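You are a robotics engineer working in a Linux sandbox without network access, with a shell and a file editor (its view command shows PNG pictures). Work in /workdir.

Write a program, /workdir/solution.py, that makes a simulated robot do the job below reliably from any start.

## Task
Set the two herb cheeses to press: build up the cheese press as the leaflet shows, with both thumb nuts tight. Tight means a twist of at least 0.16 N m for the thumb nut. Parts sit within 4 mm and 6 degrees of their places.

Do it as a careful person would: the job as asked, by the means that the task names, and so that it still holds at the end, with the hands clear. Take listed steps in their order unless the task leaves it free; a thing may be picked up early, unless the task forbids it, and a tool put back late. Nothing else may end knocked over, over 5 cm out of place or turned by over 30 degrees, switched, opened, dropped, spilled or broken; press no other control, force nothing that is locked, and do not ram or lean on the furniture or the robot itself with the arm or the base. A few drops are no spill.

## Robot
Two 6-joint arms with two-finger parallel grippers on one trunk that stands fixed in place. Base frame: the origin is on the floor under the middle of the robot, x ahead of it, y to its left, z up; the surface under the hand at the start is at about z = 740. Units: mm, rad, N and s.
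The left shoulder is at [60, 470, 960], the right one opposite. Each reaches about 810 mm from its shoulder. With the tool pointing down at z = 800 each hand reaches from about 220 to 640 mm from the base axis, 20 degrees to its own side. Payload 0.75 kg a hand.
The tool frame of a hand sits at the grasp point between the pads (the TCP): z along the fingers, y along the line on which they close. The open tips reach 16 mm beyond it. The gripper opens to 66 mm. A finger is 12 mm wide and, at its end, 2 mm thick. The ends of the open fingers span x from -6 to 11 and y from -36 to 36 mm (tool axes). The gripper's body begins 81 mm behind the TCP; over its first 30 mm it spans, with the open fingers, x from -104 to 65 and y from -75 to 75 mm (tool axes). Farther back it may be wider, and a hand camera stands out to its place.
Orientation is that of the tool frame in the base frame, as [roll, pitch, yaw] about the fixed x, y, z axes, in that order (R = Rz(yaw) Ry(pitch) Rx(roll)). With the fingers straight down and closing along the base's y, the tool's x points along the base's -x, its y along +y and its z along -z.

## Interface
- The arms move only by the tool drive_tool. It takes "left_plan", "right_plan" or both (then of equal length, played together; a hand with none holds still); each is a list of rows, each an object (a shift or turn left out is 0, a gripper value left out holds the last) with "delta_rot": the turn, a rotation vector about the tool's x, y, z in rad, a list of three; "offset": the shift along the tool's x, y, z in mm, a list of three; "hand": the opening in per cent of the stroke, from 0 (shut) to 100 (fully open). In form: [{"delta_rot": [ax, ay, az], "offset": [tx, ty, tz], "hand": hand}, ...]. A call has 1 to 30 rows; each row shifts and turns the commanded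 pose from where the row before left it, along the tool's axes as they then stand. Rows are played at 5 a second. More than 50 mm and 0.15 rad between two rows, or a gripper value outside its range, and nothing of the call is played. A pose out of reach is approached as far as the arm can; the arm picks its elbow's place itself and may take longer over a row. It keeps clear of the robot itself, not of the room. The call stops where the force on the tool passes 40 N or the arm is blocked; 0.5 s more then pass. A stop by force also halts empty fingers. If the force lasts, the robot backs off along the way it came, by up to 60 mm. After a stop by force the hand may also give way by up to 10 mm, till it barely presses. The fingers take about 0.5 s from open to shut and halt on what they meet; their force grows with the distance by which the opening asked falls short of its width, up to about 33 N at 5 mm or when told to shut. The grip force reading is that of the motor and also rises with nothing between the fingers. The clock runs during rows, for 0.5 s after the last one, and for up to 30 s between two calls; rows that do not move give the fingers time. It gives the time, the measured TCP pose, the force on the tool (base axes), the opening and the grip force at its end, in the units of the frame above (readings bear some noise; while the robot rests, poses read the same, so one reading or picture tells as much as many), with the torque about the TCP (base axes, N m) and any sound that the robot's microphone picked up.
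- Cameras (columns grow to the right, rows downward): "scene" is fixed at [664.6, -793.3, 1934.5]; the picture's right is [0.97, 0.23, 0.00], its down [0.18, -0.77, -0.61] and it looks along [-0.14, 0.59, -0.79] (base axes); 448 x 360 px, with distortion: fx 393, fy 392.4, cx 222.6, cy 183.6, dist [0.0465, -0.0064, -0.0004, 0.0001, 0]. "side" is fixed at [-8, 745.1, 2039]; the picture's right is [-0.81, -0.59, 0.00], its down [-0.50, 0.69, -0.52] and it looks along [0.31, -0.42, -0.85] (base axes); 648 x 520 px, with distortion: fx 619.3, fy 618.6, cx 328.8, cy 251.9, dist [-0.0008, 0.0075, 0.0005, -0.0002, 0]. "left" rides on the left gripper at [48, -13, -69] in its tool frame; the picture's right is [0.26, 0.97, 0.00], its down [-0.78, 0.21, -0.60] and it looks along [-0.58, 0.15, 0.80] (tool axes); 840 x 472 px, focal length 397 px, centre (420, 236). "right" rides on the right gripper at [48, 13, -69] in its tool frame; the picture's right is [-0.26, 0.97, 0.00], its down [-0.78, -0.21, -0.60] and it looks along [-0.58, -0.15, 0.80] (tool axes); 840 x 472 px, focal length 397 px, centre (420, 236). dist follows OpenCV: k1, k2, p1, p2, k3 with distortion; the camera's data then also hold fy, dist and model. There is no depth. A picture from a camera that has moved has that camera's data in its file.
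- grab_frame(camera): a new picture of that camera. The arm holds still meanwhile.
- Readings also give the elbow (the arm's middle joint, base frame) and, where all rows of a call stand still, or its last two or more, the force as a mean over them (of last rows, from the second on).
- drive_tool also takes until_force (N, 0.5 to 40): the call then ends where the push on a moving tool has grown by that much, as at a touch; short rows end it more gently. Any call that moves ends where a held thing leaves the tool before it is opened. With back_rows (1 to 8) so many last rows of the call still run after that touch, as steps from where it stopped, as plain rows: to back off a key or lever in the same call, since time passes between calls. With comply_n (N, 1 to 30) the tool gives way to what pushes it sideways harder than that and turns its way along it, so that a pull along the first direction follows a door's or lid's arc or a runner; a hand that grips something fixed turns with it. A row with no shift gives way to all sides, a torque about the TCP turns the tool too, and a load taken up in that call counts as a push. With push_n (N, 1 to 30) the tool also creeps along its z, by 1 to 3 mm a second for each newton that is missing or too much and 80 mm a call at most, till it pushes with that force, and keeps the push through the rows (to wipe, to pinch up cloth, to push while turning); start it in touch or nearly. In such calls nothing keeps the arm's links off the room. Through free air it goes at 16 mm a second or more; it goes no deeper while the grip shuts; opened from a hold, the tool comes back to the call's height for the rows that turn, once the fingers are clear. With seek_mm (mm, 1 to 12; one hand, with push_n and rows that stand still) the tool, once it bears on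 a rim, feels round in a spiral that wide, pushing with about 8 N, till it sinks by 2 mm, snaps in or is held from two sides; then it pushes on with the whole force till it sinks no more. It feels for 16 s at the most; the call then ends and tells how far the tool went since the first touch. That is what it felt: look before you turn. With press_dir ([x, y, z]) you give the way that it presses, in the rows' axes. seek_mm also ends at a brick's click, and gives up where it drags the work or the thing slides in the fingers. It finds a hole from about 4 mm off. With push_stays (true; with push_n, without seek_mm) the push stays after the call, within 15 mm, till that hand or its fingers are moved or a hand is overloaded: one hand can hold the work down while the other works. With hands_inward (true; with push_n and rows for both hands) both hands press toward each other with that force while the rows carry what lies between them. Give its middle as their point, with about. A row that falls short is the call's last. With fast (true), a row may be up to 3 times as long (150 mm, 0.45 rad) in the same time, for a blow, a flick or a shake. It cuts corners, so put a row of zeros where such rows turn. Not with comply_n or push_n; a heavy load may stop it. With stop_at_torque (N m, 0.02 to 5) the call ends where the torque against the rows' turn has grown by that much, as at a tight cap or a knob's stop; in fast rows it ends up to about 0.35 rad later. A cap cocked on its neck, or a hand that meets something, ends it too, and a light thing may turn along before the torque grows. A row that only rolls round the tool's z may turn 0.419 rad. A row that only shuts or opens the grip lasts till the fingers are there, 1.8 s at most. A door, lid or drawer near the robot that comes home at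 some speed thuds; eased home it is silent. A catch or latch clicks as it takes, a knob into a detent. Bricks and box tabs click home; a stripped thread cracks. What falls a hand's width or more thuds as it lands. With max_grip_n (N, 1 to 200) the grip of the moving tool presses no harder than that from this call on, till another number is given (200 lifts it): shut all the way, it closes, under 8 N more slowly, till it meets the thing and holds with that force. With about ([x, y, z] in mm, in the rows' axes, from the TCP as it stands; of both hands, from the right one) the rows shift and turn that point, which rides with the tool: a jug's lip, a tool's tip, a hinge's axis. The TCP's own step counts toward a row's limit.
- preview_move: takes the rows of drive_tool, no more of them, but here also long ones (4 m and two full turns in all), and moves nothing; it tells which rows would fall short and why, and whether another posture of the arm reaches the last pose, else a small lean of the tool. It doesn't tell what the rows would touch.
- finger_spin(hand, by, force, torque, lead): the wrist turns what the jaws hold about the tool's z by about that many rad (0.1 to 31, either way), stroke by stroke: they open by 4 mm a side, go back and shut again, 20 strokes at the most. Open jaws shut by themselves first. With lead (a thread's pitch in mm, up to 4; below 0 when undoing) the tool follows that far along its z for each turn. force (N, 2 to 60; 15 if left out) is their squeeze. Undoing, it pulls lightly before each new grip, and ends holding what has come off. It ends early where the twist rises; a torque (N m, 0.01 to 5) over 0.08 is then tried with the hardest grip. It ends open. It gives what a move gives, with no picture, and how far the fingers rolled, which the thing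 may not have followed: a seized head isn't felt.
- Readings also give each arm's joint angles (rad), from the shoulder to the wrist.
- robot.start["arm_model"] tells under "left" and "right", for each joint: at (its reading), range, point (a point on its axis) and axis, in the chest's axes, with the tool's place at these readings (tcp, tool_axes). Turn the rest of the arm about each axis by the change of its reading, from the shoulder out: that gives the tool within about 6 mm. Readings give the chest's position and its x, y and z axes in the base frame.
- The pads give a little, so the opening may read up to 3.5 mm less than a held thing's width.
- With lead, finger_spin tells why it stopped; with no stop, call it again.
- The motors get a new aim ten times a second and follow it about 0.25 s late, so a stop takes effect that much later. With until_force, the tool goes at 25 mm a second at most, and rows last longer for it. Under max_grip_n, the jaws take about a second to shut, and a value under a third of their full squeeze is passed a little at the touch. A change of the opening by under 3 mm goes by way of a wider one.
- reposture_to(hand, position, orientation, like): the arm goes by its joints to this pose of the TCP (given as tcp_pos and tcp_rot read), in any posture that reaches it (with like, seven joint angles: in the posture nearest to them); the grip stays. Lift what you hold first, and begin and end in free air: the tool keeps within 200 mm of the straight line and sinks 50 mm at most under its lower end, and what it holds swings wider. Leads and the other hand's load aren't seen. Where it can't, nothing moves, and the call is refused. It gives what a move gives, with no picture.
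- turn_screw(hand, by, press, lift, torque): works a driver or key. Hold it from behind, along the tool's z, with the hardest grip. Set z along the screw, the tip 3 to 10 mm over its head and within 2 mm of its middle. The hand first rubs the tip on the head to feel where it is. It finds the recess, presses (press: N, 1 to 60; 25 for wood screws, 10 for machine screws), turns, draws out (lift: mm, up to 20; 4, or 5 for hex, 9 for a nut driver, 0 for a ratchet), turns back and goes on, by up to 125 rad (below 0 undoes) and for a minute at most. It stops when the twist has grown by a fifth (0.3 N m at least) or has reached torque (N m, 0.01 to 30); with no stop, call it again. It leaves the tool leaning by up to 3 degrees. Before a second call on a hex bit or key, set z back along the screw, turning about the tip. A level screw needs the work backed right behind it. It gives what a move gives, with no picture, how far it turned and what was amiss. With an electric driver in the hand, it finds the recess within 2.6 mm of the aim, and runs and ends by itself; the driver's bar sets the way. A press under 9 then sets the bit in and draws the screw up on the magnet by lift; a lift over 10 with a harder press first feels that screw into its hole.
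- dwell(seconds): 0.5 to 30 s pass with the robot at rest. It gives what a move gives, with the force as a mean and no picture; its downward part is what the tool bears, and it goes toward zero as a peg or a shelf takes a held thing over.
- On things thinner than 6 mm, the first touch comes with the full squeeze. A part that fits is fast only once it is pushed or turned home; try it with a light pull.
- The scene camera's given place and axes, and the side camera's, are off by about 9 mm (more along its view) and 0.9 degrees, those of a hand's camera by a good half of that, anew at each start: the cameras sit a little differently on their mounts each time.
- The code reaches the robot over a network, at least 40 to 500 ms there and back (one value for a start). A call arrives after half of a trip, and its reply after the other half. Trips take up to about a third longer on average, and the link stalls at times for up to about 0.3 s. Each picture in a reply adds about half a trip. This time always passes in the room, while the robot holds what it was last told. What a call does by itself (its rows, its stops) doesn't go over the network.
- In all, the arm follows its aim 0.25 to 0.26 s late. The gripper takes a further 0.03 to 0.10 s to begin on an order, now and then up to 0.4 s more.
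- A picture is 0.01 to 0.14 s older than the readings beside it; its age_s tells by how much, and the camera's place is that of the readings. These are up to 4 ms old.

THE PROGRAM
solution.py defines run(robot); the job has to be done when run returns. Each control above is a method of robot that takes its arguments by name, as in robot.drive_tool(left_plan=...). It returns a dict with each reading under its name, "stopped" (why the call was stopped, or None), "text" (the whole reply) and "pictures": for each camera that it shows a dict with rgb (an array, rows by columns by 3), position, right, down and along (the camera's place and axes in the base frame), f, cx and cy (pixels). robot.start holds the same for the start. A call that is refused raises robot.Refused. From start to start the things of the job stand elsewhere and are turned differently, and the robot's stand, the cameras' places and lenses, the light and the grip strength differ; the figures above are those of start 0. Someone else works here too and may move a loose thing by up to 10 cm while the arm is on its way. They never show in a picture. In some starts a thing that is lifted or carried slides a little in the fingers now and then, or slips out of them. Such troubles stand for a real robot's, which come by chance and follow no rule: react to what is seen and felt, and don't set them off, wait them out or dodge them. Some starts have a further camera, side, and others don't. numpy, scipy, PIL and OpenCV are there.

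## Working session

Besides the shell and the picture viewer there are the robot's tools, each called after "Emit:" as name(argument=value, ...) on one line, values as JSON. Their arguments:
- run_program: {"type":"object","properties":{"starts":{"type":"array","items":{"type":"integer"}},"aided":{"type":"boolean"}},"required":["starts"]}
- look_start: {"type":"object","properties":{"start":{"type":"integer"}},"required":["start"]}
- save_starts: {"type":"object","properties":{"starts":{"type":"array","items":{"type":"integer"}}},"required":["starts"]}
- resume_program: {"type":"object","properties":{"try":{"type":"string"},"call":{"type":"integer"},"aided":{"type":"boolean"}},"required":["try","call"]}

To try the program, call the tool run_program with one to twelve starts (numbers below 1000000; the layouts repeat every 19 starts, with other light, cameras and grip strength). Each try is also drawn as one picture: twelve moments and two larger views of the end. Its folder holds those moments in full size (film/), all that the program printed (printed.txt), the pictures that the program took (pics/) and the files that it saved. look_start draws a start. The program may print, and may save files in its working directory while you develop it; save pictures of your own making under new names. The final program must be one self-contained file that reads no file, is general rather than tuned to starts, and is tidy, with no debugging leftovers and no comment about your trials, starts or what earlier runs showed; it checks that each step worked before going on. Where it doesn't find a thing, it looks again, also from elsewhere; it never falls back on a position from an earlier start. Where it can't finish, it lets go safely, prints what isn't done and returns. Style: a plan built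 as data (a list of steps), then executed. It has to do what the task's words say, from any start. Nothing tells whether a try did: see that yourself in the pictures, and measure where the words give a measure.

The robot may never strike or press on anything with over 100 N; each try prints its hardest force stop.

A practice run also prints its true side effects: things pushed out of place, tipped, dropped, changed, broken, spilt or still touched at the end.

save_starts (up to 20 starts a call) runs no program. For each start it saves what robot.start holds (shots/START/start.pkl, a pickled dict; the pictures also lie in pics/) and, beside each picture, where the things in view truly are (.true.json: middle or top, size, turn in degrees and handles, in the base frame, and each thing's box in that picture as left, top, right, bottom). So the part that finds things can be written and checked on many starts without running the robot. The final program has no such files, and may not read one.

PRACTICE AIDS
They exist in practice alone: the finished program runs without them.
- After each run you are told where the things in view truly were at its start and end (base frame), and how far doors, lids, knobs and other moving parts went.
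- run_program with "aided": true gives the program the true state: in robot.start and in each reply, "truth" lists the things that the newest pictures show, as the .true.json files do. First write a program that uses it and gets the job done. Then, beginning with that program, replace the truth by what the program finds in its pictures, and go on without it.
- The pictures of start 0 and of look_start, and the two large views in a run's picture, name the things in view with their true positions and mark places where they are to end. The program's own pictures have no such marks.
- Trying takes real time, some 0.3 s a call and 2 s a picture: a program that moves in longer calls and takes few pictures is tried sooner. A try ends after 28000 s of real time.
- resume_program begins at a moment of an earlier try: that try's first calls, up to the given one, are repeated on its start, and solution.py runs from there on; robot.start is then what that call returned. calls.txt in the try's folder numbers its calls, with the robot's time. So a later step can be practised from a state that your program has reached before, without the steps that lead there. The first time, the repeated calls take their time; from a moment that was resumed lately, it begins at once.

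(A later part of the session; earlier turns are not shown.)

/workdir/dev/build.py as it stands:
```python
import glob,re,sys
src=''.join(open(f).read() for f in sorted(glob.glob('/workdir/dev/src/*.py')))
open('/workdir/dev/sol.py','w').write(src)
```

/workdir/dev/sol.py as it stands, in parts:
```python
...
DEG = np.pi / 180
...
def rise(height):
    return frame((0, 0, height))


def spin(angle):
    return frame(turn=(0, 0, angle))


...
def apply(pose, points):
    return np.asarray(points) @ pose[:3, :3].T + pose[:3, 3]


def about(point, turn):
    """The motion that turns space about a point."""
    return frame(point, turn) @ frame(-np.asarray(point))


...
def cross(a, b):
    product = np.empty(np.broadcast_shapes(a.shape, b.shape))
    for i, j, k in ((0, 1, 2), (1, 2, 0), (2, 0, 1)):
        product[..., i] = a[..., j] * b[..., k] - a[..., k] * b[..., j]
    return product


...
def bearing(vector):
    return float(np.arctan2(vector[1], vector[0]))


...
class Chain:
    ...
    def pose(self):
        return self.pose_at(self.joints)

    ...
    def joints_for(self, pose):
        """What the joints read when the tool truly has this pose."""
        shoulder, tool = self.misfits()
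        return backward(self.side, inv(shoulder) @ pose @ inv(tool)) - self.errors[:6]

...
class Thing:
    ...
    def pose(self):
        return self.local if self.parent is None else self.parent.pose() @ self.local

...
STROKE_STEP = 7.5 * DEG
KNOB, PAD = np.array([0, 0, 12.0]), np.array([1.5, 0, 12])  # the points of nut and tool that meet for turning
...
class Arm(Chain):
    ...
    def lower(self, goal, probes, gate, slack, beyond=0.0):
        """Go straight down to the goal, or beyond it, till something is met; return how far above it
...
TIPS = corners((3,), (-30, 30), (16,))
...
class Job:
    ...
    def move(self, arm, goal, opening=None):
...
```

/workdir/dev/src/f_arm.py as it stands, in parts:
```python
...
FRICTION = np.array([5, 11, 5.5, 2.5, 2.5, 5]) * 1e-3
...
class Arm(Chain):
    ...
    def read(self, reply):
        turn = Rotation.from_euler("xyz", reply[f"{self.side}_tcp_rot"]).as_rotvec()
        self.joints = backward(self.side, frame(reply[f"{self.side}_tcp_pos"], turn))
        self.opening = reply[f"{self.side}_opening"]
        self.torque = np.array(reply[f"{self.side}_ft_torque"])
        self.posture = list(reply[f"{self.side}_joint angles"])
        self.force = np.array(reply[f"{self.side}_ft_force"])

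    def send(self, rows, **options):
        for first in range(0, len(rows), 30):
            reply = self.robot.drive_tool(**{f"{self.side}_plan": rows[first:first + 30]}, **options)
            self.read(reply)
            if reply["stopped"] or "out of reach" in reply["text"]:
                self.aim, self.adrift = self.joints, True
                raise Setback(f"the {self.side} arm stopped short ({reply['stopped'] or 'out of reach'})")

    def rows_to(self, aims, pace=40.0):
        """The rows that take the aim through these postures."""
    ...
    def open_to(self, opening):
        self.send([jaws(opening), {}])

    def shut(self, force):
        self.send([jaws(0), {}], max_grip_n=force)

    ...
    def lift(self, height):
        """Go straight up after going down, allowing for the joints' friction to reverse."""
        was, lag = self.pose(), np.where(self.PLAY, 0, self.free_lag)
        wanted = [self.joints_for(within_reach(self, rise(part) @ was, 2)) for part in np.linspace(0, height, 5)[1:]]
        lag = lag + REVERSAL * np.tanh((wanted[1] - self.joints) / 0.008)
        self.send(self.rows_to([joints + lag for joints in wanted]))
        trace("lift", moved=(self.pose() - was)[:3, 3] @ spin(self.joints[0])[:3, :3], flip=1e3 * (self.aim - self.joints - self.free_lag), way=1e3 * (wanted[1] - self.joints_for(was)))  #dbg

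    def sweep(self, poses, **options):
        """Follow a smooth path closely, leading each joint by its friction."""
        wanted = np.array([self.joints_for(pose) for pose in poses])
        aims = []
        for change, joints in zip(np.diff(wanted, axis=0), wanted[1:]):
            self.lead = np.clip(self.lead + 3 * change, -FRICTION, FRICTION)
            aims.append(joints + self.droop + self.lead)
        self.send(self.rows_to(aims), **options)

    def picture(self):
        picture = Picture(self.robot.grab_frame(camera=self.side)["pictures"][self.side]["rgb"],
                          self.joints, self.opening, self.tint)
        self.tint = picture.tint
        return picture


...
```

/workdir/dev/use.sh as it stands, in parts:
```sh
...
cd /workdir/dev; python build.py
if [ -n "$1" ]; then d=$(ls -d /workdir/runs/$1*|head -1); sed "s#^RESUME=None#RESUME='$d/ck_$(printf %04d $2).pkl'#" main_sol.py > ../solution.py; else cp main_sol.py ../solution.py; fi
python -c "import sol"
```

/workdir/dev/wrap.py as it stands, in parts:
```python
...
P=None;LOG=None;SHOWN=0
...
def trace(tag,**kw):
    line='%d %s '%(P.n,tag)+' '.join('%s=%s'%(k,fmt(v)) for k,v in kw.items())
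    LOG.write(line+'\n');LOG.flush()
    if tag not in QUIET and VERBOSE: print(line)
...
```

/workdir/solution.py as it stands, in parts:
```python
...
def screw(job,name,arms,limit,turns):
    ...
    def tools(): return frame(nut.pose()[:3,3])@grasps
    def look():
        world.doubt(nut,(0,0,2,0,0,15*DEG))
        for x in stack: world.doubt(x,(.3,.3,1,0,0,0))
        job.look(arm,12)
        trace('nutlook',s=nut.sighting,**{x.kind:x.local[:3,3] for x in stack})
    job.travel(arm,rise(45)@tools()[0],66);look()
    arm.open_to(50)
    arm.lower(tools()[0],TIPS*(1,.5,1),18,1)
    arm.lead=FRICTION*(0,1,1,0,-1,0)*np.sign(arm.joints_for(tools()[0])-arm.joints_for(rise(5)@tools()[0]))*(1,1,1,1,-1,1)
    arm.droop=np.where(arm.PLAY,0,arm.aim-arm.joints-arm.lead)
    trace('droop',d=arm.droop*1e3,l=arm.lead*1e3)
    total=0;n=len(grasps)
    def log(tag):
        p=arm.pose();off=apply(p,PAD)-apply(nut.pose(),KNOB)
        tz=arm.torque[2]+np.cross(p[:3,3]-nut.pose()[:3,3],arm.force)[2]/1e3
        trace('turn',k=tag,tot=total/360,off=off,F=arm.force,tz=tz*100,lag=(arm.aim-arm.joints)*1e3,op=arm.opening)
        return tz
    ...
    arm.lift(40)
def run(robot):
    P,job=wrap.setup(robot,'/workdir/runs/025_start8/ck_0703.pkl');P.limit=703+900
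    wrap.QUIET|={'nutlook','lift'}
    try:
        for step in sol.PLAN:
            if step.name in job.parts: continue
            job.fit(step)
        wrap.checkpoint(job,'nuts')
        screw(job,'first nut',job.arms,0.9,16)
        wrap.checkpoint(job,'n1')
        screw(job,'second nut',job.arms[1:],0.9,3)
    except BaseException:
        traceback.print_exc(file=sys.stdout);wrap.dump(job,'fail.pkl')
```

```bash
cd /workdir/dev; grep -E 'turn|nutlook' ../runs/027_start8/trace.txt | sed -E 's/(\.[0-9])[0-9]/\1/g; s/turn k=//; s/nutlook //' | cut -c1-150 | awk 'NR<26 || NR>50'
```

```text
783 s=(0.6 0.7 1.0 0.9) spring=[-103.8 0.0 127.5] washer=[-104.8 -0.2 163.5] nut=[-105.0 -0.0 179.1]
794 s=(0.6 0.7 1.0 0.6) spring=[-104.3 0.3 129.6] washer=[-104.8 -0.1 163.0] nut=[-104.9 -0.0 179.0]
794 open tot=0.0 off=[-0.3 -0.5 0.4] F=[-0.2 0.3 0.9] tz=2.9 lag=[-5.8 -17.2 14.1 2.5 -13.7 -8.2] op=49.6
795 shut tot=0.0 off=[-0.4 -0.5 -0.5] F=[-1.2 -0.9 2.3] tz=-2.0 lag=[-5.1 -17.6 11.3 0.5 -10.0 -7.0] op=30.6
796 fwd tot=0.1 off=[-0.9 -0.0 -0.5] F=[0.7 -0.3 0.1] tz=3.0 lag=[2.0 -12.8 -5.6 3.7 -1.2 4.6] op=30.6
797 fwd tot=0.2 off=[-0.7 0.6 -0.6] F=[0.6 -2.6 -2.9] tz=8.3 lag=[0.1 -18.4 2.7 4.8 -7.2 6.7] op=30.6
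798 fwd tot=0.3 off=[-0.2 1.0 -0.6] F=[0.4 -0.3 -2.8] tz=10.9 lag=[-4.2 -17.4 1.1 3.3 -2.3 7.2] op=30.6
799 fwd tot=0.5 off=[0.5 0.8 -0.5] F=[-0.6 0.0 -2.6] tz=7.1 lag=[-6.2 -17.9 2.9 4.5 -2.4 10.0] op=30.6
800 fwd tot=0.6 off=[0.7 0.4 -0.4] F=[1.9 3.0 3.3] tz=5.5 lag=[-4.9 -28.3 16.1 5.2 -11.9 10.7] op=30.6
801 fwd tot=0.7 off=[0.4 -0.2 -0.7] F=[3.6 5.2 -1.5] tz=8.2 lag=[-4.4 -36.2 6.7 6.8 -3.7 6.1] op=30.6
802 fwd tot=0.8 off=[0.1 -0.6 -0.5] F=[1.0 1.0 -3.7] tz=5.2 lag=[1.5 -36.9 8.6 6.0 -8.6 5.1] op=30.6
803 fwd tot=0.9 off=[-0.0 -0.5 -0.6] F=[2.3 2.8 -4.9] tz=5.3 lag=[3.2 -35.3 5.7 7.4 -5.0 1.9] op=30.6
804 rel tot=0.9 off=[0.5 0.4 -0.7] F=[0.3 0.6 0.8] tz=-0.9 lag=[2.7 -35.6 5.8 8.0 0.4 -0.8] op=49.6
807 s=(0.6 0.7 0.9 0.6) spring=[-104.3 0.3 130.1] washer=[-104.8 -0.2 163.1] nut=[-104.8 -0.0 178.0]
807 open tot=0.9 off=[-2.1 0.5 0.2] F=[0.8 2.6 -0.2] tz=-0.7 lag=[-7.8 -34.0 6.9 0.1 -6.8 -9.7] op=49.6
808 shut tot=0.9 off=[-0.8 -0.8 0.3] F=[1.6 2.4 0.1] tz=-1.1 lag=[-3.9 -31.0 2.6 0.6 -3.5 -6.0] op=30.7
809 fwd tot=1.0 off=[-1.5 -0.4 0.3] F=[-1.2 -1.0 0.3] tz=7.2 lag=[0.2 -20.6 -10.0 1.4 0.4 5.7] op=30.7
810 fwd tot=1.1 off=[-1.2 0.7 0.1] F=[-0.4 -2.4 -0.2] tz=10.6 lag=[-0.6 -15.9 1.6 3.2 -6.7 9.4] op=30.7
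811 fwd tot=1.2 off=[-0.4 1.4 0.2] F=[-0.3 -0.2 0.2] tz=12.1 lag=[-5.8 -17.4 4.2 2.5 -5.5 12.2] op=30.7
812 fwd tot=1.4 off=[0.4 1.2 0.3] F=[0.3 0.9 0.6] tz=9.0 lag=[-6.9 -19.8 8.9 4.0 -8.1 8.0] op=30.6
813 fwd tot=1.5 off=[1.1 0.3 0.1] F=[2.0 3.1 3.1] tz=6.7 lag=[-4.9 -25.0 12.3 7.3 -6.8 6.6] op=30.6
814 fwd tot=1.6 off=[0.9 -0.3 0.1] F=[2.3 3.3 -0.7] tz=5.9 lag=[-2.3 -36.6 10.4 5.1 -7.9 7.2] op=30.6
815 fwd tot=1.7 off=[0.2 -1.1 0.1] F=[1.1 3.8 -0.4] tz=11.3 lag=[2.9 -33.3 5.5 5.8 -6.3 1.8] op=30.6
816 fwd tot=1.8 off=[-0.0 -1.0 0.2] F=[2.0 2.3 -0.5] tz=5.4 lag=[5.6 -33.8 6.5 5.0 -8.1 6.4] op=30.6
817 rel tot=1.8 off=[-0.5 -0.4 0.3] F=[2.9 3.0 -0.8] tz=6.2 lag=[3.7 -31.1 2.6 5.5 -1.8 1.1] op=49.7
846 open tot=3.6 off=[-2.5 0.9 0.6] F=[2.1 2.1 -0.1] tz=-7.7 lag=[-7.3 -33.0 5.7 2.1 -5.1 -13.6] op=50.3
847 shut tot=3.6 off=[-1.1 -1.0 0.9] F=[1.0 3.7 -0.2] tz=-1.5 lag=[-3.6 -30.1 2.1 5.1 -5.1 -9.8] op=30.2
848 fwd tot=3.7 off=[-1.9 -0.2 0.9] F=[-0.2 0.4 0.6] tz=8.8 lag=[0.8 -20.6 -6.9 1.6 -2.9 5.8] op=30.2
849 fwd tot=3.9 off=[-1.8 1.1 1.0] F=[0.6 -1.2 -0.3] tz=8.2 lag=[-1.7 -13.1 0.1 1.5 -5.3 10.6] op=30.2
850 fwd tot=4.0 off=[-0.8 1.9 0.9] F=[1.1 1.1 0.3] tz=10.5 lag=[-7.9 -15.4 3.5 3.5 -3.9 8.0] op=30.2
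851 fwd tot=4.1 off=[0.3 1.7 0.9] F=[0.7 1.7 1.2] tz=7.0 lag=[-8.3 -16.7 6.4 6.8 -2.6 2.4] op=30.2
852 fwd tot=4.2 off=[1.2 0.6 0.8] F=[3.2 4.9 3.4] tz=5.1 lag=[-5.7 -22.8 9.6 10.3 -2.0 -0.1] op=30.2
853 fwd tot=4.4 off=[0.8 -0.6 0.8] F=[2.5 3.3 -0.5] tz=9.0 lag=[-3.3 -34.5 9.5 8.9 -7.9 10.4] op=29.9
854 fwd tot=4.5 off=[-0.1 -1.0 0.7] F=[1.8 3.0 0.4] tz=10.4 lag=[2.0 -32.4 6.1 7.9 -8.0 1.1] op=29.9
855 fwd tot=4.5 off=[-0.3 -1.4 1.0] F=[1.3 2.0 0.9] tz=9.2 lag=[5.2 -31.4 5.5 6.5 -9.4 3.6] op=29.9
856 rel tot=4.5 off=[-1.1 -0.2 0.9] F=[2.1 2.7 -0.8] tz=1.9 lag=[2.5 -32.3 6.5 5.9 -7.8 -1.9] op=50.4
859 s=(0.6 0.6 1.0 0.7) spring=[-104.2 0.5 131.2] washer=[-105.0 0.1 162.9] nut=[-105.0 0.2 173.4]
859 open tot=4.5 off=[-2.2 0.7 1.0] F=[2.0 3.3 -0.5] tz=-4.0 lag=[-7.6 -32.6 7.8 5.2 -8.3 -18.2] op=50.4
860 shut tot=4.5 off=[-1.1 -1.0 0.9] F=[1.4 1.8 0.5] tz=-1.0 lag=[-4.0 -31.1 5.3 6.7 -9.7 -12.0] op=30.3
861 fwd tot=4.7 off=[-1.9 -0.3 1.3] F=[2.1 0.7 0.5] tz=13.8 lag=[0.0 -19.3 -7.3 4.2 -2.8 11.8] op=30.3
862 fwd tot=4.8 off=[-1.7 1.0 1.3] F=[-0.7 -0.8 -0.7] tz=8.3 lag=[-2.5 -11.8 -0.6 4.3 -4.4 4.9] op=30.3
863 fwd tot=4.9 off=[-0.9 1.7 1.1] F=[0.5 1.3 -0.2] tz=5.7 lag=[-8.0 -14.0 1.9 3.1 -2.8 8.9] op=30.3
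864 fwd tot=5.0 off=[0.1 1.5 1.3] F=[1.1 1.4 -0.2] tz=5.8 lag=[-7.8 -14.9 5.0 5.1 -1.7 3.0] op=30.3
865 fwd tot=5.2 off=[1.1 0.9 1.2] F=[2.7 5.1 1.1] tz=7.1 lag=[-6.6 -23.3 10.8 11.1 -2.8 1.3] op=30.3
866 fwd tot=5.3 off=[1.0 -0.2 0.8] F=[4.1 5.4 0.3] tz=11.6 lag=[-3.6 -34.0 9.0 9.6 -5.3 4.4] op=30.3
867 fwd tot=5.4 off=[0.1 -1.1 1.1] F=[0.6 1.7 0.1] tz=8.1 lag=[3.3 -34.1 10.1 7.1 -13.0 4.0] op=30.3
868 fwd tot=5.5 off=[-0.2 -1.5 1.1] F=[3.1 3.1 0.3] tz=11.7 lag=[4.9 -29.0 2.0 7.5 -4.8 6.6] op=30.3
869 rel tot=5.5 off=[0.3 -0.5 1.1] F=[0.3 0.5 0.2] tz=2.0 lag=[4.7 -29.7 3.1 8.3 -0.8 4.9] op=50.1
872 s=(0.6 0.8 1.0 0.7) spring=[-104.2 0.5 131.5] washer=[-105.1 0.1 162.9] nut=[-105.1 0.3 172.2]
872 open tot=5.5 off=[-3.0 -0.2 1.1] F=[0.9 3.0 0.2] tz=-6.0 lag=[-7.2 -27.8 0.2 5.2 -5.5 -17.5] op=50.1
873 shut tot=5.5 off=[-1.7 -1.4 1.4] F=[1.6 3.0 1.1] tz=1.6 lag=[-3.3 -26.4 -0.9 5.2 -5.5 -9.6] op=30.0
874 fwd tot=5.6 off=[-2.7 0.0 1.2] F=[0.6 -0.6 -1.7] tz=10.2 lag=[-0.5 -19.6 -6.5 3.1 -3.7 3.0] op=30.0
875 fwd tot=5.7 off=[-2.5 1.5 1.5] F=[0.0 0.0 0.0] tz=9.0 lag=[-2.9 -10.3 -2.3 1.9 -2.0 6.9] op=30.0
876 fwd tot=5.8 off=[-0.8 2.4 1.5] F=[0.1 1.2 0.5] tz=5.8 lag=[-7.3 -12.5 1.2 1.4 1.3 4.0] op=30.0
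877 fwd tot=6.0 off=[0.0 1.4 1.2] F=[0.6 2.9 0.9] tz=42.1 lag=[-9.0 -15.6 5.8 8.8 -3.6 11.8] op=30.4
878 fwd tot=6.1 off=[-6.6 1.2 0.6] F=[-0.6 1.7 2.8] tz=30.2 lag=[-14.5 -19.2 1.9 -4.5 -9.9 14.0] op=29.8
879 fwd tot=6.2 off=[-12.4 10.8 0.9] F=[1.6 11.7 -3.4] tz=-10.5 lag=[-29.8 -32.5 6.0 -17.1 9.3 2.5] op=18.7
```

```bash
cd /workdir/dev; export OMP_NUM_THREADS=1; tail -6 ../runs/027_start8/calls.txt | cut -c1-260; python - <<'E'
p='src/f_arm.py';s=open(p).read()
i=s.index('        aims = []\n        for change');j=s.index('    def picture(self)')
s=s[:i]+'''        leads = FRICTION * np.tanh(np.diff(wanted, axis=0) / 0.004)
        self.send(self.rows_to(wanted[1:] + self.droop + leads), **options)
        return wanted[-1] - self.joints

'''+s[j:]
open(p,'w').write(s)
s=open('../solution.py').read()
i=s.index("    arm.lead=FRICTION");j=s.index("def run(robot)")
s=s[:i]+'''    arm.droop=np.where(arm.PLAY,0,arm.aim-arm.joints-FRICTION*np.sign(arm.joints-arm.joints_for(rise(5)@arm.pose())))
    trace('droop',d=arm.droop*1e3)
    total=0;n=len(grasps)
    def log(tag):
        p=arm.pose();off=apply(p,PAD)-apply(nut.pose(),KNOB)
        tz=arm.torque[2]+np.cross(p[:3,3]-nut.pose()[:3,3],arm.force)[2]/1e3
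        trace('turn',k=tag,tot=total/360,off=off@spin(bearing(p[:2,1]))[:3,:3],F=arm.force,tz=tz*100,raw=arm.torque[2]*100,lag=(arm.aim-arm.joints)*1e3,op=arm.opening)
        return tz
    e1=arm.sweep(tools());log('reh');e2=arm.sweep(tools()[::-1]);log('reh')
    trace('reh',e1=e1*1e3,e2=e2*1e3);arm.droop=arm.droop+(e1+e2)/2
    looked=-999;tight=False
    while total<turns*360 and not tight:
        if total>looked+300: look();looked=total
        log('open')
        arm.shut(200);log('shut')
        i=0;tz=0
        while i<n-1:
            gap=nut.local[2,3]-171.3
            j=min(i+(1 if gap<.7 else 12 if n>30 else 4),n-1);T=tools()[i:j+1]
            d=(j-i)*7.5/360*1.25
            arm.sweep([rise(-d*k/(j-i))@t for k,t in enumerate(T)])
            nut.local=nut.local@rise(-d)@spin(-(j-i)*STROKE_STEP);total+=(j-i)*7.5
            tz=log('fwd');i=j
            if tz>limit and gap<1: tight=True;break
        arm.open_to(50);log('rel')
        if tight: break
        e=arm.sweep(tools()[j::-1]);trace('turn',e=e*1e3)
    look()
    arm.free_lag=arm.aim-arm.joints
    arm.lift(40)
'''+s[j:]
s=s.replace("job.arms,0.9,16","job.arms,0.36,8").replace("job.arms[1:],0.9,3","job.arms[1:],0.38,8")
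open('../solution.py','w').write(s)
E
python build.py
```

```text
875 1620.9 s drive_tool
876 1623.0 s drive_tool
877 1625.0 s drive_tool
878 1627.1 s drive_tool
879 1629.3 s drive_tool
880 1631.1 s drive_tool
```

Emit:
resume_program(try="025_start8", call=703)

```text
start 8: the program ran to its end; ended at 1658 s after 166 calls; force stops 0; side effects: cp nut0 is still touched; picture: runs/028_start8/film.png
truly, at the start (base frame, mm): cheese press base middle [373.0, -13.0, 830.0], turned 47.0 degrees; whey tray middle [359.0, 313.0, 751.0], turned 4.0 degrees; draining grid middle [600.0, 244.0, 757.0], turned 16.0 degrees; pressing bar middle [671.0, -429.0, 748.0], turned -173.0 degrees; cheese mould middle [373.0, 441.0, 770.0], turned -70.0 degrees; herb cheese middle [492.0, -454.0, 763.0], turned -14.0 degrees; wooden follower middle [557.0, -176.0, 760.0], turned -84.0 degrees; press spring middle [534.0, -237.0, 758.0], turned 129.0 degrees; brass washer middle [535.0, -561.0, 743.0], turned 26.0 degrees; cheese mould middle [607.0, 397.0, 770.0], turned -58.0 degrees; herb cheese middle [605.0, -537.0, 763.0], turned 178.0 degrees; wooden follower middle [613.0, -76.0, 760.0], turned -156.0 degrees; press spring middle [574.0, -343.0, 758.0], turned 113.0 degrees; brass washer middle [348.0, -349.0, 743.0], turned -177.0 degrees; thumb nut middle [297.0, -468.0, 749.0], turned 162.0 degrees; thumb nut middle [608.0, -255.0, 749.0], turned 62.0 degrees
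truly, at the end (base frame, mm): cheese press base middle [373.0, -16.0, 830.0], turned 49.0 degrees; whey tray middle [374.0, -16.0, 764.0], turned -131.0 degrees; draining grid middle [375.0, -16.0, 774.0], turned 50.0 degrees; pressing bar middle [373.0, -16.0, 860.0], turned -131.0 degrees; cheese mould middle [404.0, 16.0, 792.0], turned -61.0 degrees; herb cheese middle [404.0, 16.0, 789.0], turned -86.0 degrees; wooden follower middle [349.0, -48.0, 832.0], turned 50.0 degrees; press spring middle [442.0, 64.0, 886.0], turned 64.0 degrees; cheese mould middle [348.0, -48.0, 792.0], turned -133.0 degrees; herb cheese middle [348.0, -47.0, 789.0], turned -126.0 degrees; wooden follower middle [404.0, 15.0, 832.0], turned -129.0 degrees; press spring middle [303.0, -94.0, 886.0], turned 163.0 degrees; brass washer middle [442.0, 63.0, 907.0], turned 36.0 degrees; thumb nut middle [304.0, -94.0, 920.0], turned -96.0 degrees; thumb nut middle [443.0, 63.0, 927.0], turned 87.0 degrees; cheese slate middle [450.0, -290.0, 744.0], turned -90.0 degrees
703 plan arm=right cost=2.72 direct=True tilt=0.00 at=[301.48 -468.71 740.00]
719 shut opening=30.70
734 placed short=0.95 error=[-0.07 0.03 1.06] tilt=0.28
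739 left sighting=(0.62 0.66 1.00 0.94) error=[-0.06 -0.06 0.11]
741 side sighting=(0.64 0.71 1.00 1.00) error=[-0.04 -0.03 0.16]
741 plan arm=right cost=7.30 direct=True tilt=31.00 at=[613.44 -254.17 740.03]
758 shut opening=30.70
772 placed short=0.40 error=[0.12 -0.29 0.46] tilt=0.05
777 left sighting=(0.41 0.75 1.00 0.95) error=[-0.17 0.01 0.04]
781 side sighting=(0.64 0.81 1.00 1.00) error=[-0.02 -0.21 -0.20]
781 step name=nuts t=1392.20 cpu=10.69
781 stroke arm=right n=45 tilt=0.00
797 droop d=[0.00 -26.95 2.07 7.03 -6.37 0.00]
801 reh e1=[-4.20 -1.98 -0.79 -3.01 5.18 -2.69] e2=[-3.59 -2.64 -2.54 -1.08 6.43 -12.25]
   STOPPED 869 stopped in row 12 (right hand): the held thing left the tool; the commanded pose is now the measured one
Traceback (most recent call last):
  File "solution.py", line 59, in run
    screw(job,'first nut',job.arms,0.36,8)
    ~~~~~^^^^^^^^^^^^^^^^^^^^^^^^^^^^^^^^^
  File "solution.py", line 41, in screw
    arm.sweep([rise(-d*k/(j-i))@t for k,t in enumerate(T)])
    ~~~~~~~~~^^^^^^^^^^^^^^^^^^^^^^^^^^^^^^^^^^^^^^^^^^^^^^
  File "/workdir/dev/sol.py", line 1263, in sweep
    self.send(self.rows_to(wanted[1:] + self.droop + leads), **options)
    ~~~~~~~~~^^^^^^^^^^^^^^^^^^^^^^^^^^^^^^^^^^^^^^^^^^^^^^^^^^^^^^^^^^
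  File "/workdir/dev/sol.py", line 1174, in send
    raise Setback(f"the {self.side} arm stopped short ({reply['stopped'] or 'out of reach'})")
sol.Setback: the right arm stopped short (stopped in row 12 (right hand): the held thing left the tool; the commanded pose is now the measured one)
```

```bash
cd /workdir/dev; ls -l --time-style=+%T ../runs/028_start8/raw_* | awk '{print $6,$7}' | sed -n '1p;$p'; grep -E 'step name|stroke|droop|reh ' ../runs/028_start8/trace.txt | cut -c1-170
```

```text
23:30:04 ../runs/028_start8/raw_0705.png
23:35:00 ../runs/028_start8/raw_0865.png
781 step name=nuts t=1392.20 cpu=10.69
781 stroke arm=right n=45 tilt=0.00
797 droop d=[0.00 -26.95 2.07 7.03 -6.37 0.00]
799 turn k=reh tot=0.00 off=[-2.15 1.52 -1.10] F=[1.90 2.60 -0.10] tz=5.36 raw=6.00 lag=[-3.62 -30.07 2.18 3.99 -1.41 2.31] op=49.60
801 turn k=reh tot=0.00 off=[-1.90 0.10 -1.92] F=[1.40 2.90 0.00] tz=-7.73 raw=-7.00 lag=[-4.26 -29.84 -0.29 6.03 0.08 -17.25] op=49.60
801 reh e1=[-4.20 -1.98 -0.79 -3.01 5.18 -2.69] e2=[-3.59 -2.64 -2.54 -1.08 6.43 -12.25]
```

```bash
cd /workdir/dev; grep -E 'turn k|nutlook' ../runs/028_start8/trace.txt | sed -E 's/(\.[0-9])[0-9]/\1/g; s/turn k=//; s/nutlook //; s/lag=\[[^]]*\]//; s/spring=.*washer/washer/' | cut -c1-110 | awk 'NR<5 || NR>36'; grep nutlook ../runs/028_start8/trace.txt | sed 's/spring.*nut=//'
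```

```text
786 s=(0.6 0.7 1.0 1.0) washer=[-104.6 -0.3 162.9] nut=[-105.0 0.0 179.1]
799 reh tot=0.0 off=[-2.1 1.5 -1.1] F=[1.9 2.6 -0.1] tz=5.3 raw=6.0  op=49.6
801 reh tot=0.0 off=[-1.9 0.1 -1.9] F=[1.4 2.9 0.0] tz=-7.7 raw=-7.0  op=49.6
802 s=(0.6 0.6 1.0 0.7) washer=[-104.5 -0.3 162.4] nut=[-104.8 0.1 179.0]
838 open tot=3.6 off=[0.2 -0.8 -1.0] F=[-0.7 1.0 -0.6] tz=-2.2 raw=-2.0  op=49.8
839 shut tot=3.6 off=[0.1 -0.9 -0.9] F=[0.4 1.8 -0.1] tz=-4.2 raw=-4.0  op=30.8
840 fwd tot=3.9 off=[0.4 -0.6 -0.8] F=[0.7 4.0 -0.8] tz=4.1 raw=5.0  op=30.8
841 fwd tot=4.1 off=[0.2 -0.4 -0.6] F=[2.2 4.5 -1.7] tz=8.2 raw=8.0  op=30.7
842 fwd tot=4.4 off=[0.2 -0.7 -0.6] F=[2.1 2.1 0.4] tz=10.6 raw=10.0  op=30.7
843 fwd tot=4.5 off=[0.3 -0.8 -0.6] F=[0.5 1.5 0.0] tz=8.0 raw=8.0  op=30.7
844 rel tot=4.5 off=[0.3 -0.9 -0.6] F=[1.1 2.1 -1.4] tz=5.2 raw=5.0  op=50.9
847 s=(0.6 0.7 1.0 0.7) washer=[-104.8 -0.2 162.4] nut=[-104.9 -0.0 174.7]
847 open tot=4.5 off=[0.9 -0.6 -1.5] F=[1.6 3.4 -0.2] tz=-1.9 raw=-2.0  op=50.9
848 shut tot=4.5 off=[0.1 -0.7 -1.3] F=[1.6 2.5 -0.2] tz=-8.0 raw=-8.0  op=30.4
849 fwd tot=4.8 off=[0.2 -0.5 -1.0] F=[0.9 3.6 -0.9] tz=5.3 raw=6.0  op=30.4
850 fwd tot=5.0 off=[-0.2 -0.0 -1.0] F=[1.7 2.7 -2.0] tz=8.1 raw=8.0  op=30.6
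851 fwd tot=5.3 off=[-0.4 -0.6 -0.9] F=[1.7 1.0 1.2] tz=9.4 raw=9.0  op=30.6
852 fwd tot=5.5 off=[-0.1 -0.5 -1.2] F=[0.3 3.1 1.6] tz=6.8 raw=7.0  op=30.6
853 rel tot=5.5 off=[-0.1 -0.5 -1.2] F=[1.4 1.2 0.2] tz=4.1 raw=4.0  op=50.5
856 s=(0.6 0.6 1.0 0.8) washer=[-104.7 -0.2 162.3] nut=[-104.8 0.0 173.6]
856 open tot=5.5 off=[0.3 -0.6 -2.2] F=[0.8 1.7 -0.6] tz=1.9 raw=2.0  op=50.5
857 shut tot=5.5 off=[-0.2 -1.7 -1.9] F=[0.2 1.5 0.0] tz=-0.3 raw=0.0  op=30.3
858 fwd tot=5.7 off=[-0.0 -1.5 -2.1] F=[0.8 2.8 -0.7] tz=9.2 raw=10.0  op=30.2
859 fwd tot=6.0 off=[-0.5 -1.2 -1.8] F=[3.0 4.0 -0.1] tz=9.4 raw=9.0  op=30.2
860 fwd tot=6.2 off=[-0.2 -1.6 -1.9] F=[0.2 2.1 -0.6] tz=13.5 raw=13.0  op=30.2
861 fwd tot=6.4 off=[-0.3 -1.7 -1.9] F=[-0.6 1.7 -0.1] tz=7.6 raw=8.0  op=30.2
862 rel tot=6.4 off=[0.1 -0.8 -2.0] F=[1.6 2.2 -0.2] tz=4.2 raw=4.0  op=50.4
865 s=(0.6 0.7 0.9 0.6) washer=[-104.8 -0.2 162.6] nut=[-104.9 0.0 172.6]
865 open tot=6.4 off=[0.1 -0.3 -2.0] F=[1.9 2.7 0.5] tz=-10.0 raw=-10.0  op=50.4
866 shut tot=6.4 off=[0.0 -0.4 -2.0] F=[0.4 3.7 0.9] tz=-1.3 raw=-1.0  op=30.5
867 fwd tot=6.6 off=[0.3 -0.0 -1.9] F=[1.4 2.4 -1.3] tz=7.5 raw=8.0  op=30.5
868 fwd tot=6.9 off=[-0.3 2.4 -2.0] F=[-0.6 0.0 -0.3] tz=24.9 raw=25.0  op=30.7
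786 nutlook s=(0.62 0.71 1.00 1.00) [-105.07 0.04 179.17]
802 nutlook s=(0.60 0.66 1.00 0.72) [-104.86 0.10 179.08]
811 nutlook s=(0.60 0.73 0.99 0.63) [-104.85 0.05 179.09]
820 nutlook s=(0.60 0.62 1.00 0.61) [-104.76 0.05 177.81]
829 nutlook s=(0.60 0.73 1.00 0.79) [-104.86 -0.06 176.90]
838 nutlook s=(0.60 0.74 0.99 0.66) [-104.89 0.03 175.94]
847 nutlook s=(0.60 0.73 1.00 0.71) [-104.91 -0.03 174.79]
856 nutlook s=(0.60 0.66 1.00 0.80) [-104.85 0.01 173.68]
865 nutlook s=(0.60 0.72 0.97 0.68) [-104.95 0.04 172.66]
```

```bash
cd /workdir/dev; export OMP_NUM_THREADS=1; python - <<'E'
s=open('../solution.py').read()
i=s.index("    looked=-999");j=s.index("def run(robot)")
s=s[:i]+'''    looked=-999;tight=False
    while total<turns*360 and not tight:
        if total>looked+300: look();looked=total
        log('open')
        arm.shut(200);log('shut')
        for i in range(0,n-1,24):
            j=min(i+24,n-1);T=tools()[i:j+1]
            d=(j-i)*7.5/360*1.25
            try: arm.sweep([rise(-d*k/(j-i))@t for k,t in enumerate(T)],stop_at_torque=limit)
            except Setback:
                tight=True;print(wrap.P.last['text'][:400]);log('STOP');break
            nut.local=nut.local@rise(-d)@spin(-(j-i)*STROKE_STEP);total+=(j-i)*7.5
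            log('fwd')
        if tight: break
        arm.open_to(50);log('rel')
        e=arm.sweep(tools()[::-1]);trace('turn',e=e*1e3)
    arm.send([{},{},{}]);log('wait')
    arm.open_to(50);log('rel')
    look()
    job.move(arm,rise(45)@tools()[0],66);look()
    arm.open_to(50)
    arm.lower(tools()[0],TIPS*(1,.5,1),18,1)
    arm.droop=np.where(arm.PLAY,0,arm.aim-arm.joints-FRICTION*np.sign(arm.joints-arm.joints_for(rise(5)@arm.pose())))
    arm.sweep(tools()[:3]);log('open')
    arm.shut(200);log('shut');p0=apply(arm.pose(),PAD)
    T=tools()[2];c=nut.pose()[:3,3]
    for k in range(14):
        T2=about(c,(0,0,-2.5*DEG))@T
        w=np.array([arm.joints_for(T),arm.joints_for(T2)])
        arm.send(arm.rows_to([w[1]+arm.droop+FRICTION*np.tanh(3*(w[1]-w[0])/.004)]));T=T2;total+=2.5
        log('fine')
        if norm(apply(arm.pose(),PAD)-p0)>3.5: break
    arm.open_to(50);log('rel');look()
    arm.free_lag=arm.aim-arm.joints
    arm.lift(40)
'''+s[j:]
s=s.replace("job.arms,0.36,8","job.arms,0.15,9").replace("job.arms[1:],0.38,8","job.arms[1:],0.15,9")
s=s.replace("    arm.open_to(50)\n    arm.lower(tools()[0],TIPS*(1,.5,1),18,1)\n    arm.droop=np.where(arm.PLAY,0,arm.aim-arm.joints-FRICTION*np.sign(arm.joints-arm.joints_for(rise(5)@arm.pose())))\n    trace(","    arm.open_to(50)\n    arm.lower(tools()[0],TIPS*(1,.5,1),18,1)\n    arm.droop=np.where(arm.PLAY,0,arm.aim-arm.joints-FRICTION*np.sign(arm.joints-arm.joints_for(rise(5)@arm.pose())))\n    trace(")
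s=s.replace("op=arm.opening)","op=arm.opening,g=wrap.P.last[arm.side+'_grasp_force'])")
open('../solution.py','w').write(s)
E
```

```text
(no output)
```

Emit:
resume_program(try="025_start8", call=703)

```text
start 8: the program ran to its end; ended at 2008 s after 335 calls; force stops 0; side effects: none; picture: runs/029_start8/film.png
truly, at the start (base frame, mm): cheese press base middle [373.0, -13.0, 830.0], turned 47.0 degrees; whey tray middle [359.0, 313.0, 751.0], turned 4.0 degrees; draining grid middle [600.0, 244.0, 757.0], turned 16.0 degrees; pressing bar middle [671.0, -429.0, 748.0], turned -173.0 degrees; cheese mould middle [373.0, 441.0, 770.0], turned -70.0 degrees; herb cheese middle [492.0, -454.0, 763.0], turned -14.0 degrees; wooden follower middle [557.0, -176.0, 760.0], turned -84.0 degrees; press spring middle [534.0, -237.0, 758.0], turned 129.0 degrees; brass washer middle [535.0, -561.0, 743.0], turned 26.0 degrees; cheese mould middle [607.0, 397.0, 770.0], turned -58.0 degrees; herb cheese middle [605.0, -537.0, 763.0], turned 178.0 degrees; wooden follower middle [613.0, -76.0, 760.0], turned -156.0 degrees; press spring middle [574.0, -343.0, 758.0], turned 113.0 degrees; brass washer middle [348.0, -349.0, 743.0], turned -177.0 degrees; thumb nut middle [297.0, -468.0, 749.0], turned 162.0 degrees; thumb nut middle [608.0, -255.0, 749.0], turned 62.0 degrees
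truly, at the end (base frame, mm): cheese press base middle [373.0, -13.0, 830.0], turned 48.0 degrees; whey tray middle [373.0, -14.0, 764.0], turned -132.0 degrees; draining grid middle [374.0, -14.0, 774.0], turned 49.0 degrees; pressing bar middle [373.0, -13.0, 860.0], turned -132.0 degrees; cheese mould middle [404.0, 18.0, 792.0], turned -62.0 degrees; herb cheese middle [404.0, 18.0, 789.0], turned -87.0 degrees; wooden follower middle [348.0, -45.0, 832.0], turned 49.0 degrees; press spring middle [443.0, 65.0, 886.0], turned 63.0 degrees; cheese mould middle [347.0, -45.0, 792.0], turned -134.0 degrees; wooden follower middle [404.0, 17.0, 832.0], turned -130.0 degrees; press spring middle [302.0, -90.0, 886.0], turned 162.0 degrees; thumb nut middle [302.0, -90.0, 920.0], turned -142.0 degrees; thumb nut middle [444.0, 64.0, 920.0], turned 83.0 degrees; lollipop middle [360.0, 765.0, 780.0], turned -90.0 degrees; lollipop middle [360.0, 825.0, 780.0], turned -90.0 degrees; gingerbread fence middle [430.0, 793.0, 766.0], turned -90.0 degrees
703 plan arm=right cost=2.72 direct=True tilt=0.00 at=[301.48 -468.71 740.00]
719 shut opening=30.80
734 placed short=0.76 error=[-0.12 -0.04 0.93] tilt=0.10
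739 left sighting=(0.62 0.70 1.00 0.93) error=[0.03 -0.09 0.25]
741 side sighting=(0.65 0.67 1.00 1.00) error=[0.05 -0.08 0.25]
741 plan arm=right cost=7.35 direct=True tilt=31.00 at=[613.46 -254.07 740.02]
757 shut opening=30.90
770 placed short=0.41 error=[0.20 -0.22 0.48] tilt=0.29
775 left sighting=(0.30 0.84 1.00 0.97) error=[-0.10 0.19 -0.05]
779 side sighting=(0.65 0.75 1.00 1.00) error=[0.00 -0.12 -0.33]
779 step name=nuts t=1390.60 cpu=10.81
779 stroke arm=right n=45 tilt=0.00
795 droop d=[0.00 -22.29 -0.12 3.12 -4.85 0.00]
799 reh e1=[-0.32 -4.79 2.98 -4.62 -2.44 5.79] e2=[0.61 -6.32 6.39 -2.57 -2.56 -5.36]
   STOPPED 844 stopped in row 24 (right hand): the torque grew by the amount asked; the commanded pose is now the measured one
t: 1622.2
left_tcp_pos: [314.2, 512.9, 1044.8]
left_tcp_rot: [-3.117, -0.033, -2.933]
left_ft_force: [-0.3, -0.6, -0.1]
left_ft_torque: [0.01, 0.0, 0.03]
left_opening: 66.1
left_grasp_force: 0.1
left_joint angles: [-0.187, -0.311, 0.0, 1.946, 0.024, 1.539, 0.023]
left_elbow: [25.9, 465.5, 1264.3]
right_tcp_pos: [305.5, -90.1, 931.3]
right_tcp_rot: [-3.108, 0.009, -2.154]
right_ft_force: [0.3, 1.4,
882 step name=n1 t=1673.00 cpu=17.80
882 stroke arm=right n=13 tilt=39.00
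889 droop d=[0.00 -52.64 -5.92 7.46 -3.02 0.00]
891 reh e1=[0.07 28.24 2.30 -19.52 -1.65 12.35] e2=[0.55 29.50 -2.53 -1.29 -3.34 -2.14]
   STOPPED 1000 stopped in row 2 (right hand): the torque grew by the amount asked; the commanded pose is now the measured one
t: 1961.2
left_tcp_pos: [314.2, 512.9, 1044.8]
left_tcp_rot: [-3.117, -0.033, -2.933]
left_ft_force: [0.3, 0.4, 0.5]
left_ft_torque: [-0.03, -0.02, 0.01]
left_opening: 66.1
left_grasp_force: 0.0
left_joint angles: [-0.187, -0.311, 0.0, 1.946, 0.024, 1.539, 0.023]
left_elbow: [25.9, 465.5, 1264.3]
right_tcp_pos: [444.9, 52.3, 930.3]
right_tcp_rot: [3.132, 0.639, -1.479]
right_ft_force: [-4.0, -3.5,
```

```bash
cd /workdir/dev; T=../runs/029_start8/trace.txt; grep -E 'step name|stroke|droop|reh ' $T | cut -c1-170; grep nutlook $T | sed 's/s=(.*nut=//' | paste - - -;  grep -B2 -A22 -E 'k=STOP' $T | grep 'turn k' | sed -E 's/(\.[0-9])[0-9]/\1/g; s/turn k=//; s/lag=\[[^]]*\]//' | head -12; grep -E 'k=fine' $T | sed -E 's/(\.[0-9])[0-9]/\1/g; s/turn k=//; s/lag=\[[^]]*\]//;s/tot=[^ ]*//'
```

```text
779 step name=nuts t=1390.60 cpu=10.81
779 stroke arm=right n=45 tilt=0.00
795 droop d=[0.00 -22.29 -0.12 3.12 -4.85 0.00]
797 turn k=reh tot=0.00 off=[-1.00 0.51 -1.30] F=[-0.20 0.30 -0.40] tz=0.95 raw=1.00 lag=[0.24 -28.28 3.79 -1.52 -7.56 10.79] op=49.70 g=0.10
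799 turn k=reh tot=0.00 off=[-0.48 1.01 -1.01] F=[1.90 2.50 0.10] tz=-4.16 raw=-4.00 lag=[-0.05 -28.79 6.39 0.64 -7.35 -10.36] op=49.70 g=0.10
799 reh e1=[-0.32 -4.79 2.98 -4.62 -2.44 5.79] e2=[0.61 -6.32 6.39 -2.57 -2.56 -5.36]
882 step name=n1 t=1673.00 cpu=17.80
882 stroke arm=right n=13 tilt=39.00
889 droop d=[0.00 -52.64 -5.92 7.46 -3.02 0.00]
890 turn k=reh tot=0.00 off=[2.30 2.13 17.06] F=[-2.40 -6.70 -0.90] tz=11.04 raw=5.00 lag=[5.07 -13.40 -9.12 -14.56 -2.17 17.35] op=50.20 g=0.00
891 turn k=reh tot=0.00 off=[0.24 0.29 18.18] F=[-3.70 -4.40 -0.90] tz=-11.74 raw=-9.00 lag=[-4.45 -12.14 -13.94 8.68 -3.86 -7.14] op=50.20 g=0.10
891 reh e1=[0.07 28.24 2.30 -19.52 -1.65 12.35] e2=[0.55 29.50 -2.53 -1.29 -3.34 -2.14]
784 nutlook [-105.04 -0.07 179.23]	800 nutlook [-104.85 0.13 179.24]	807 nutlook [-104.80 0.09 177.98]
814 nutlook [-104.72 0.09 176.99]	821 nutlook [-104.78 0.05 176.16]	828 nutlook [-104.94 -0.04 174.92]
835 nutlook [-104.95 -0.01 173.77]	842 nutlook [-104.99 -0.01 172.69]	847 nutlook [-105.00 0.01 171.29]
852 nutlook [-105.11 0.00 172.04]	881 nutlook [-105.13 -0.09 171.39]	884 nutlook [105.09 -0.05 177.99]
892 nutlook [105.02 -0.09 178.40]	909 nutlook [105.22 -0.19 177.40]	926 nutlook [105.19 -0.25 176.19]
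943 nutlook [105.31 -0.33 174.61]	960 nutlook [105.30 -0.32 173.63]	977 nutlook [105.42 -0.34 172.44]
994 nutlook [105.42 -0.21 170.94]	1003 nutlook [105.46 -0.17 171.21]	1007 nutlook [105.29 -0.07 171.03]
1037 nutlook [105.17 -0.33 170.93]		
842 open tot=5.5 off=[0.3 -0.7 -2.4] F=[0.0 1.7 -0.7] tz=-2.2 raw=-2.0  op=49.8 g=0.1
843 shut tot=5.5 off=[-0.1 -0.8 -2.3] F=[0.1 1.1 -0.1] tz=-5.1 raw=-5.0  op=30.5 g=26.9
844 STOP tot=5.5 off=[-0.2 -1.2 -2.9] F=[0.3 1.4 2.4] tz=-12.8 raw=-13.0  op=30.4 g=26.4
845 wait tot=5.5 off=[-0.2 -1.2 -2.9] F=[0.2 1.7 3.5] tz=-8.7 raw=-9.0  op=30.3 g=25.7
846 rel tot=5.5 off=[-0.7 0.1 -2.6] F=[-1.2 -1.1 -0.8] tz=-9.0 raw=-9.0  op=50.5 g=0.2
864 open tot=5.5 off=[1.9 -0.4 -1.3] F=[-0.6 -1.1 0.0] tz=3.9 raw=4.0  op=50.0 g=0.1
865 shut tot=5.5 off=[0.3 -1.0 -0.7] F=[-0.4 -1.7 0.3] tz=3.2 raw=3.0  op=30.1 g=25.7
866 fine tot=5.5 off=[0.2 -1.0 -0.7] F=[0.2 0.3 0.0] tz=33.9 raw=34.0  op=30.1 g=26.2
867 fine tot=5.5 off=[0.3 -1.0 -0.8] F=[-0.5 0.2 0.0] tz=36.8 raw=37.0  op=30.1 g=25.4
868 fine tot=5.5 off=[0.2 -0.9 -0.8] F=[1.2 0.2 -0.4] tz=31.0 raw=31.0  op=30.1 g=25.6
869 fine tot=5.5 off=[0.3 -0.9 -0.8] F=[1.1 -0.5 -0.5] tz=50.2 raw=50.0  op=30.1 g=26.1
870 fine tot=5.5 off=[0.2 -1.6 -0.7] F=[-1.1 -1.4 1.3] tz=52.2 raw=52.0  op=30.3 g=25.4
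866 fine  off=[0.2 -1.0 -0.7] F=[0.2 0.3 0.0] tz=33.9 raw=34.0  op=30.1 g=26.2
867 fine  off=[0.3 -1.0 -0.8] F=[-0.5 0.2 0.0] tz=36.8 raw=37.0  op=30.1 g=25.4
868 fine  off=[0.2 -0.9 -0.8] F=[1.2 0.2 -0.4] tz=31.0 raw=31.0  op=30.1 g=25.6
869 fine  off=[0.3 -0.9 -0.8] F=[1.1 -0.5 -0.5] tz=50.2 raw=50.0  op=30.1 g=26.1
870 fine  off=[0.2 -1.6 -0.7] F=[-1.1 -1.4 1.3] tz=52.2 raw=52.0  op=30.3 g=25.4
871 fine  off=[0.2 -0.8 -0.9] F=[1.9 0.0 -0.6] tz=47.1 raw=47.0  op=30.7 g=25.8
872 fine  off=[0.2 -1.3 -0.7] F=[0.2 -1.5 0.4] tz=44.4 raw=44.0  op=30.9 g=25.8
873 fine  off=[0.2 -2.1 -0.8] F=[0.4 -2.2 0.1] tz=37.7 raw=37.0  op=31.0 g=25.8
874 fine  off=[0.2 -1.5 -0.8] F=[-0.6 -1.5 -0.2] tz=34.4 raw=34.0  op=31.0 g=26.1
875 fine  off=[0.2 -2.1 -0.7] F=[-0.7 -1.6 0.3] tz=34.5 raw=34.0  op=31.0 g=25.8
876 fine  off=[0.0 -1.4 -0.5] F=[0.3 -2.1 0.9] tz=26.6 raw=26.0  op=30.9 g=26.3
877 fine  off=[0.1 -1.8 -0.5] F=[-0.5 -1.0 0.5] tz=22.3 raw=22.0  op=30.6 g=25.6
878 fine  off=[0.0 -2.3 -0.8] F=[-1.2 -0.8 -0.8] tz=16.3 raw=16.0  op=30.5 g=26.8
879 fine  off=[0.0 -2.6 -0.8] F=[-0.7 -0.6 0.5] tz=32.2 raw=32.0  op=30.4 g=25.9
1022 fine  off=[-0.2 -1.7 4.8] F=[4.5 3.2 0.5] tz=32.9 raw=31.0  op=31.1 g=26.0
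1023 fine  off=[-0.1 -1.4 4.9] F=[4.6 4.4 0.8] tz=30.8 raw=29.0  op=31.0 g=25.9
1024 fine  off=[-0.2 -1.9 5.0] F=[4.5 4.2 -0.1] tz=19.5 raw=18.0  op=30.4 g=25.3
1025 fine  off=[-0.1 -2.0 4.9] F=[4.5 4.8 0.3] tz=19.3 raw=18.0  op=30.1 g=25.0
1026 fine  off=[0.1 -1.7 5.1] F=[3.3 4.1 -0.2] tz=33.7 raw=33.0  op=30.2 g=24.3
1027 fine  off=[0.1 -2.1 5.1] F=[3.1 4.2 0.2] tz=48.4 raw=48.0  op=30.2 g=23.8
1028 fine  off=[0.1 -1.6 5.1] F=[4.7 4.9 0.0] tz=58.9 raw=58.0  op=30.3 g=24.5
1029 fine  off=[0.0 -2.1 5.0] F=[4.2 4.6 -0.1] tz=49.6 raw=49.0  op=30.4 g=24.8
1030 fine  off=[0.1 -1.6 5.0] F=[4.5 3.5 0.2] tz=42.9 raw=42.0  op=30.8 g=25.0
1031 fine  off=[0.0 -1.8 5.0] F=[2.8 2.0 -0.6] tz=37.5 raw=37.0  op=30.9 g=25.7
1032 fine  off=[0.0 -1.5 5.0] F=[2.3 2.6 2.1] tz=37.1 raw=37.0  op=31.0 g=26.5
1033 fine  off=[0.0 -1.5 5.0] F=[3.1 2.8 -0.1] tz=31.3 raw=31.0  op=30.9 g=26.4
1034 fine  off=[-0.0 -1.1 5.0] F=[-0.5 -2.0 -0.6] tz=31.4 raw=31.0  op=31.1 g=25.8
1035 fine  off=[-0.1 -0.4 5.1] F=[-1.3 -2.8 0.0] tz=26.5 raw=26.0  op=31.0 g=26.1
```

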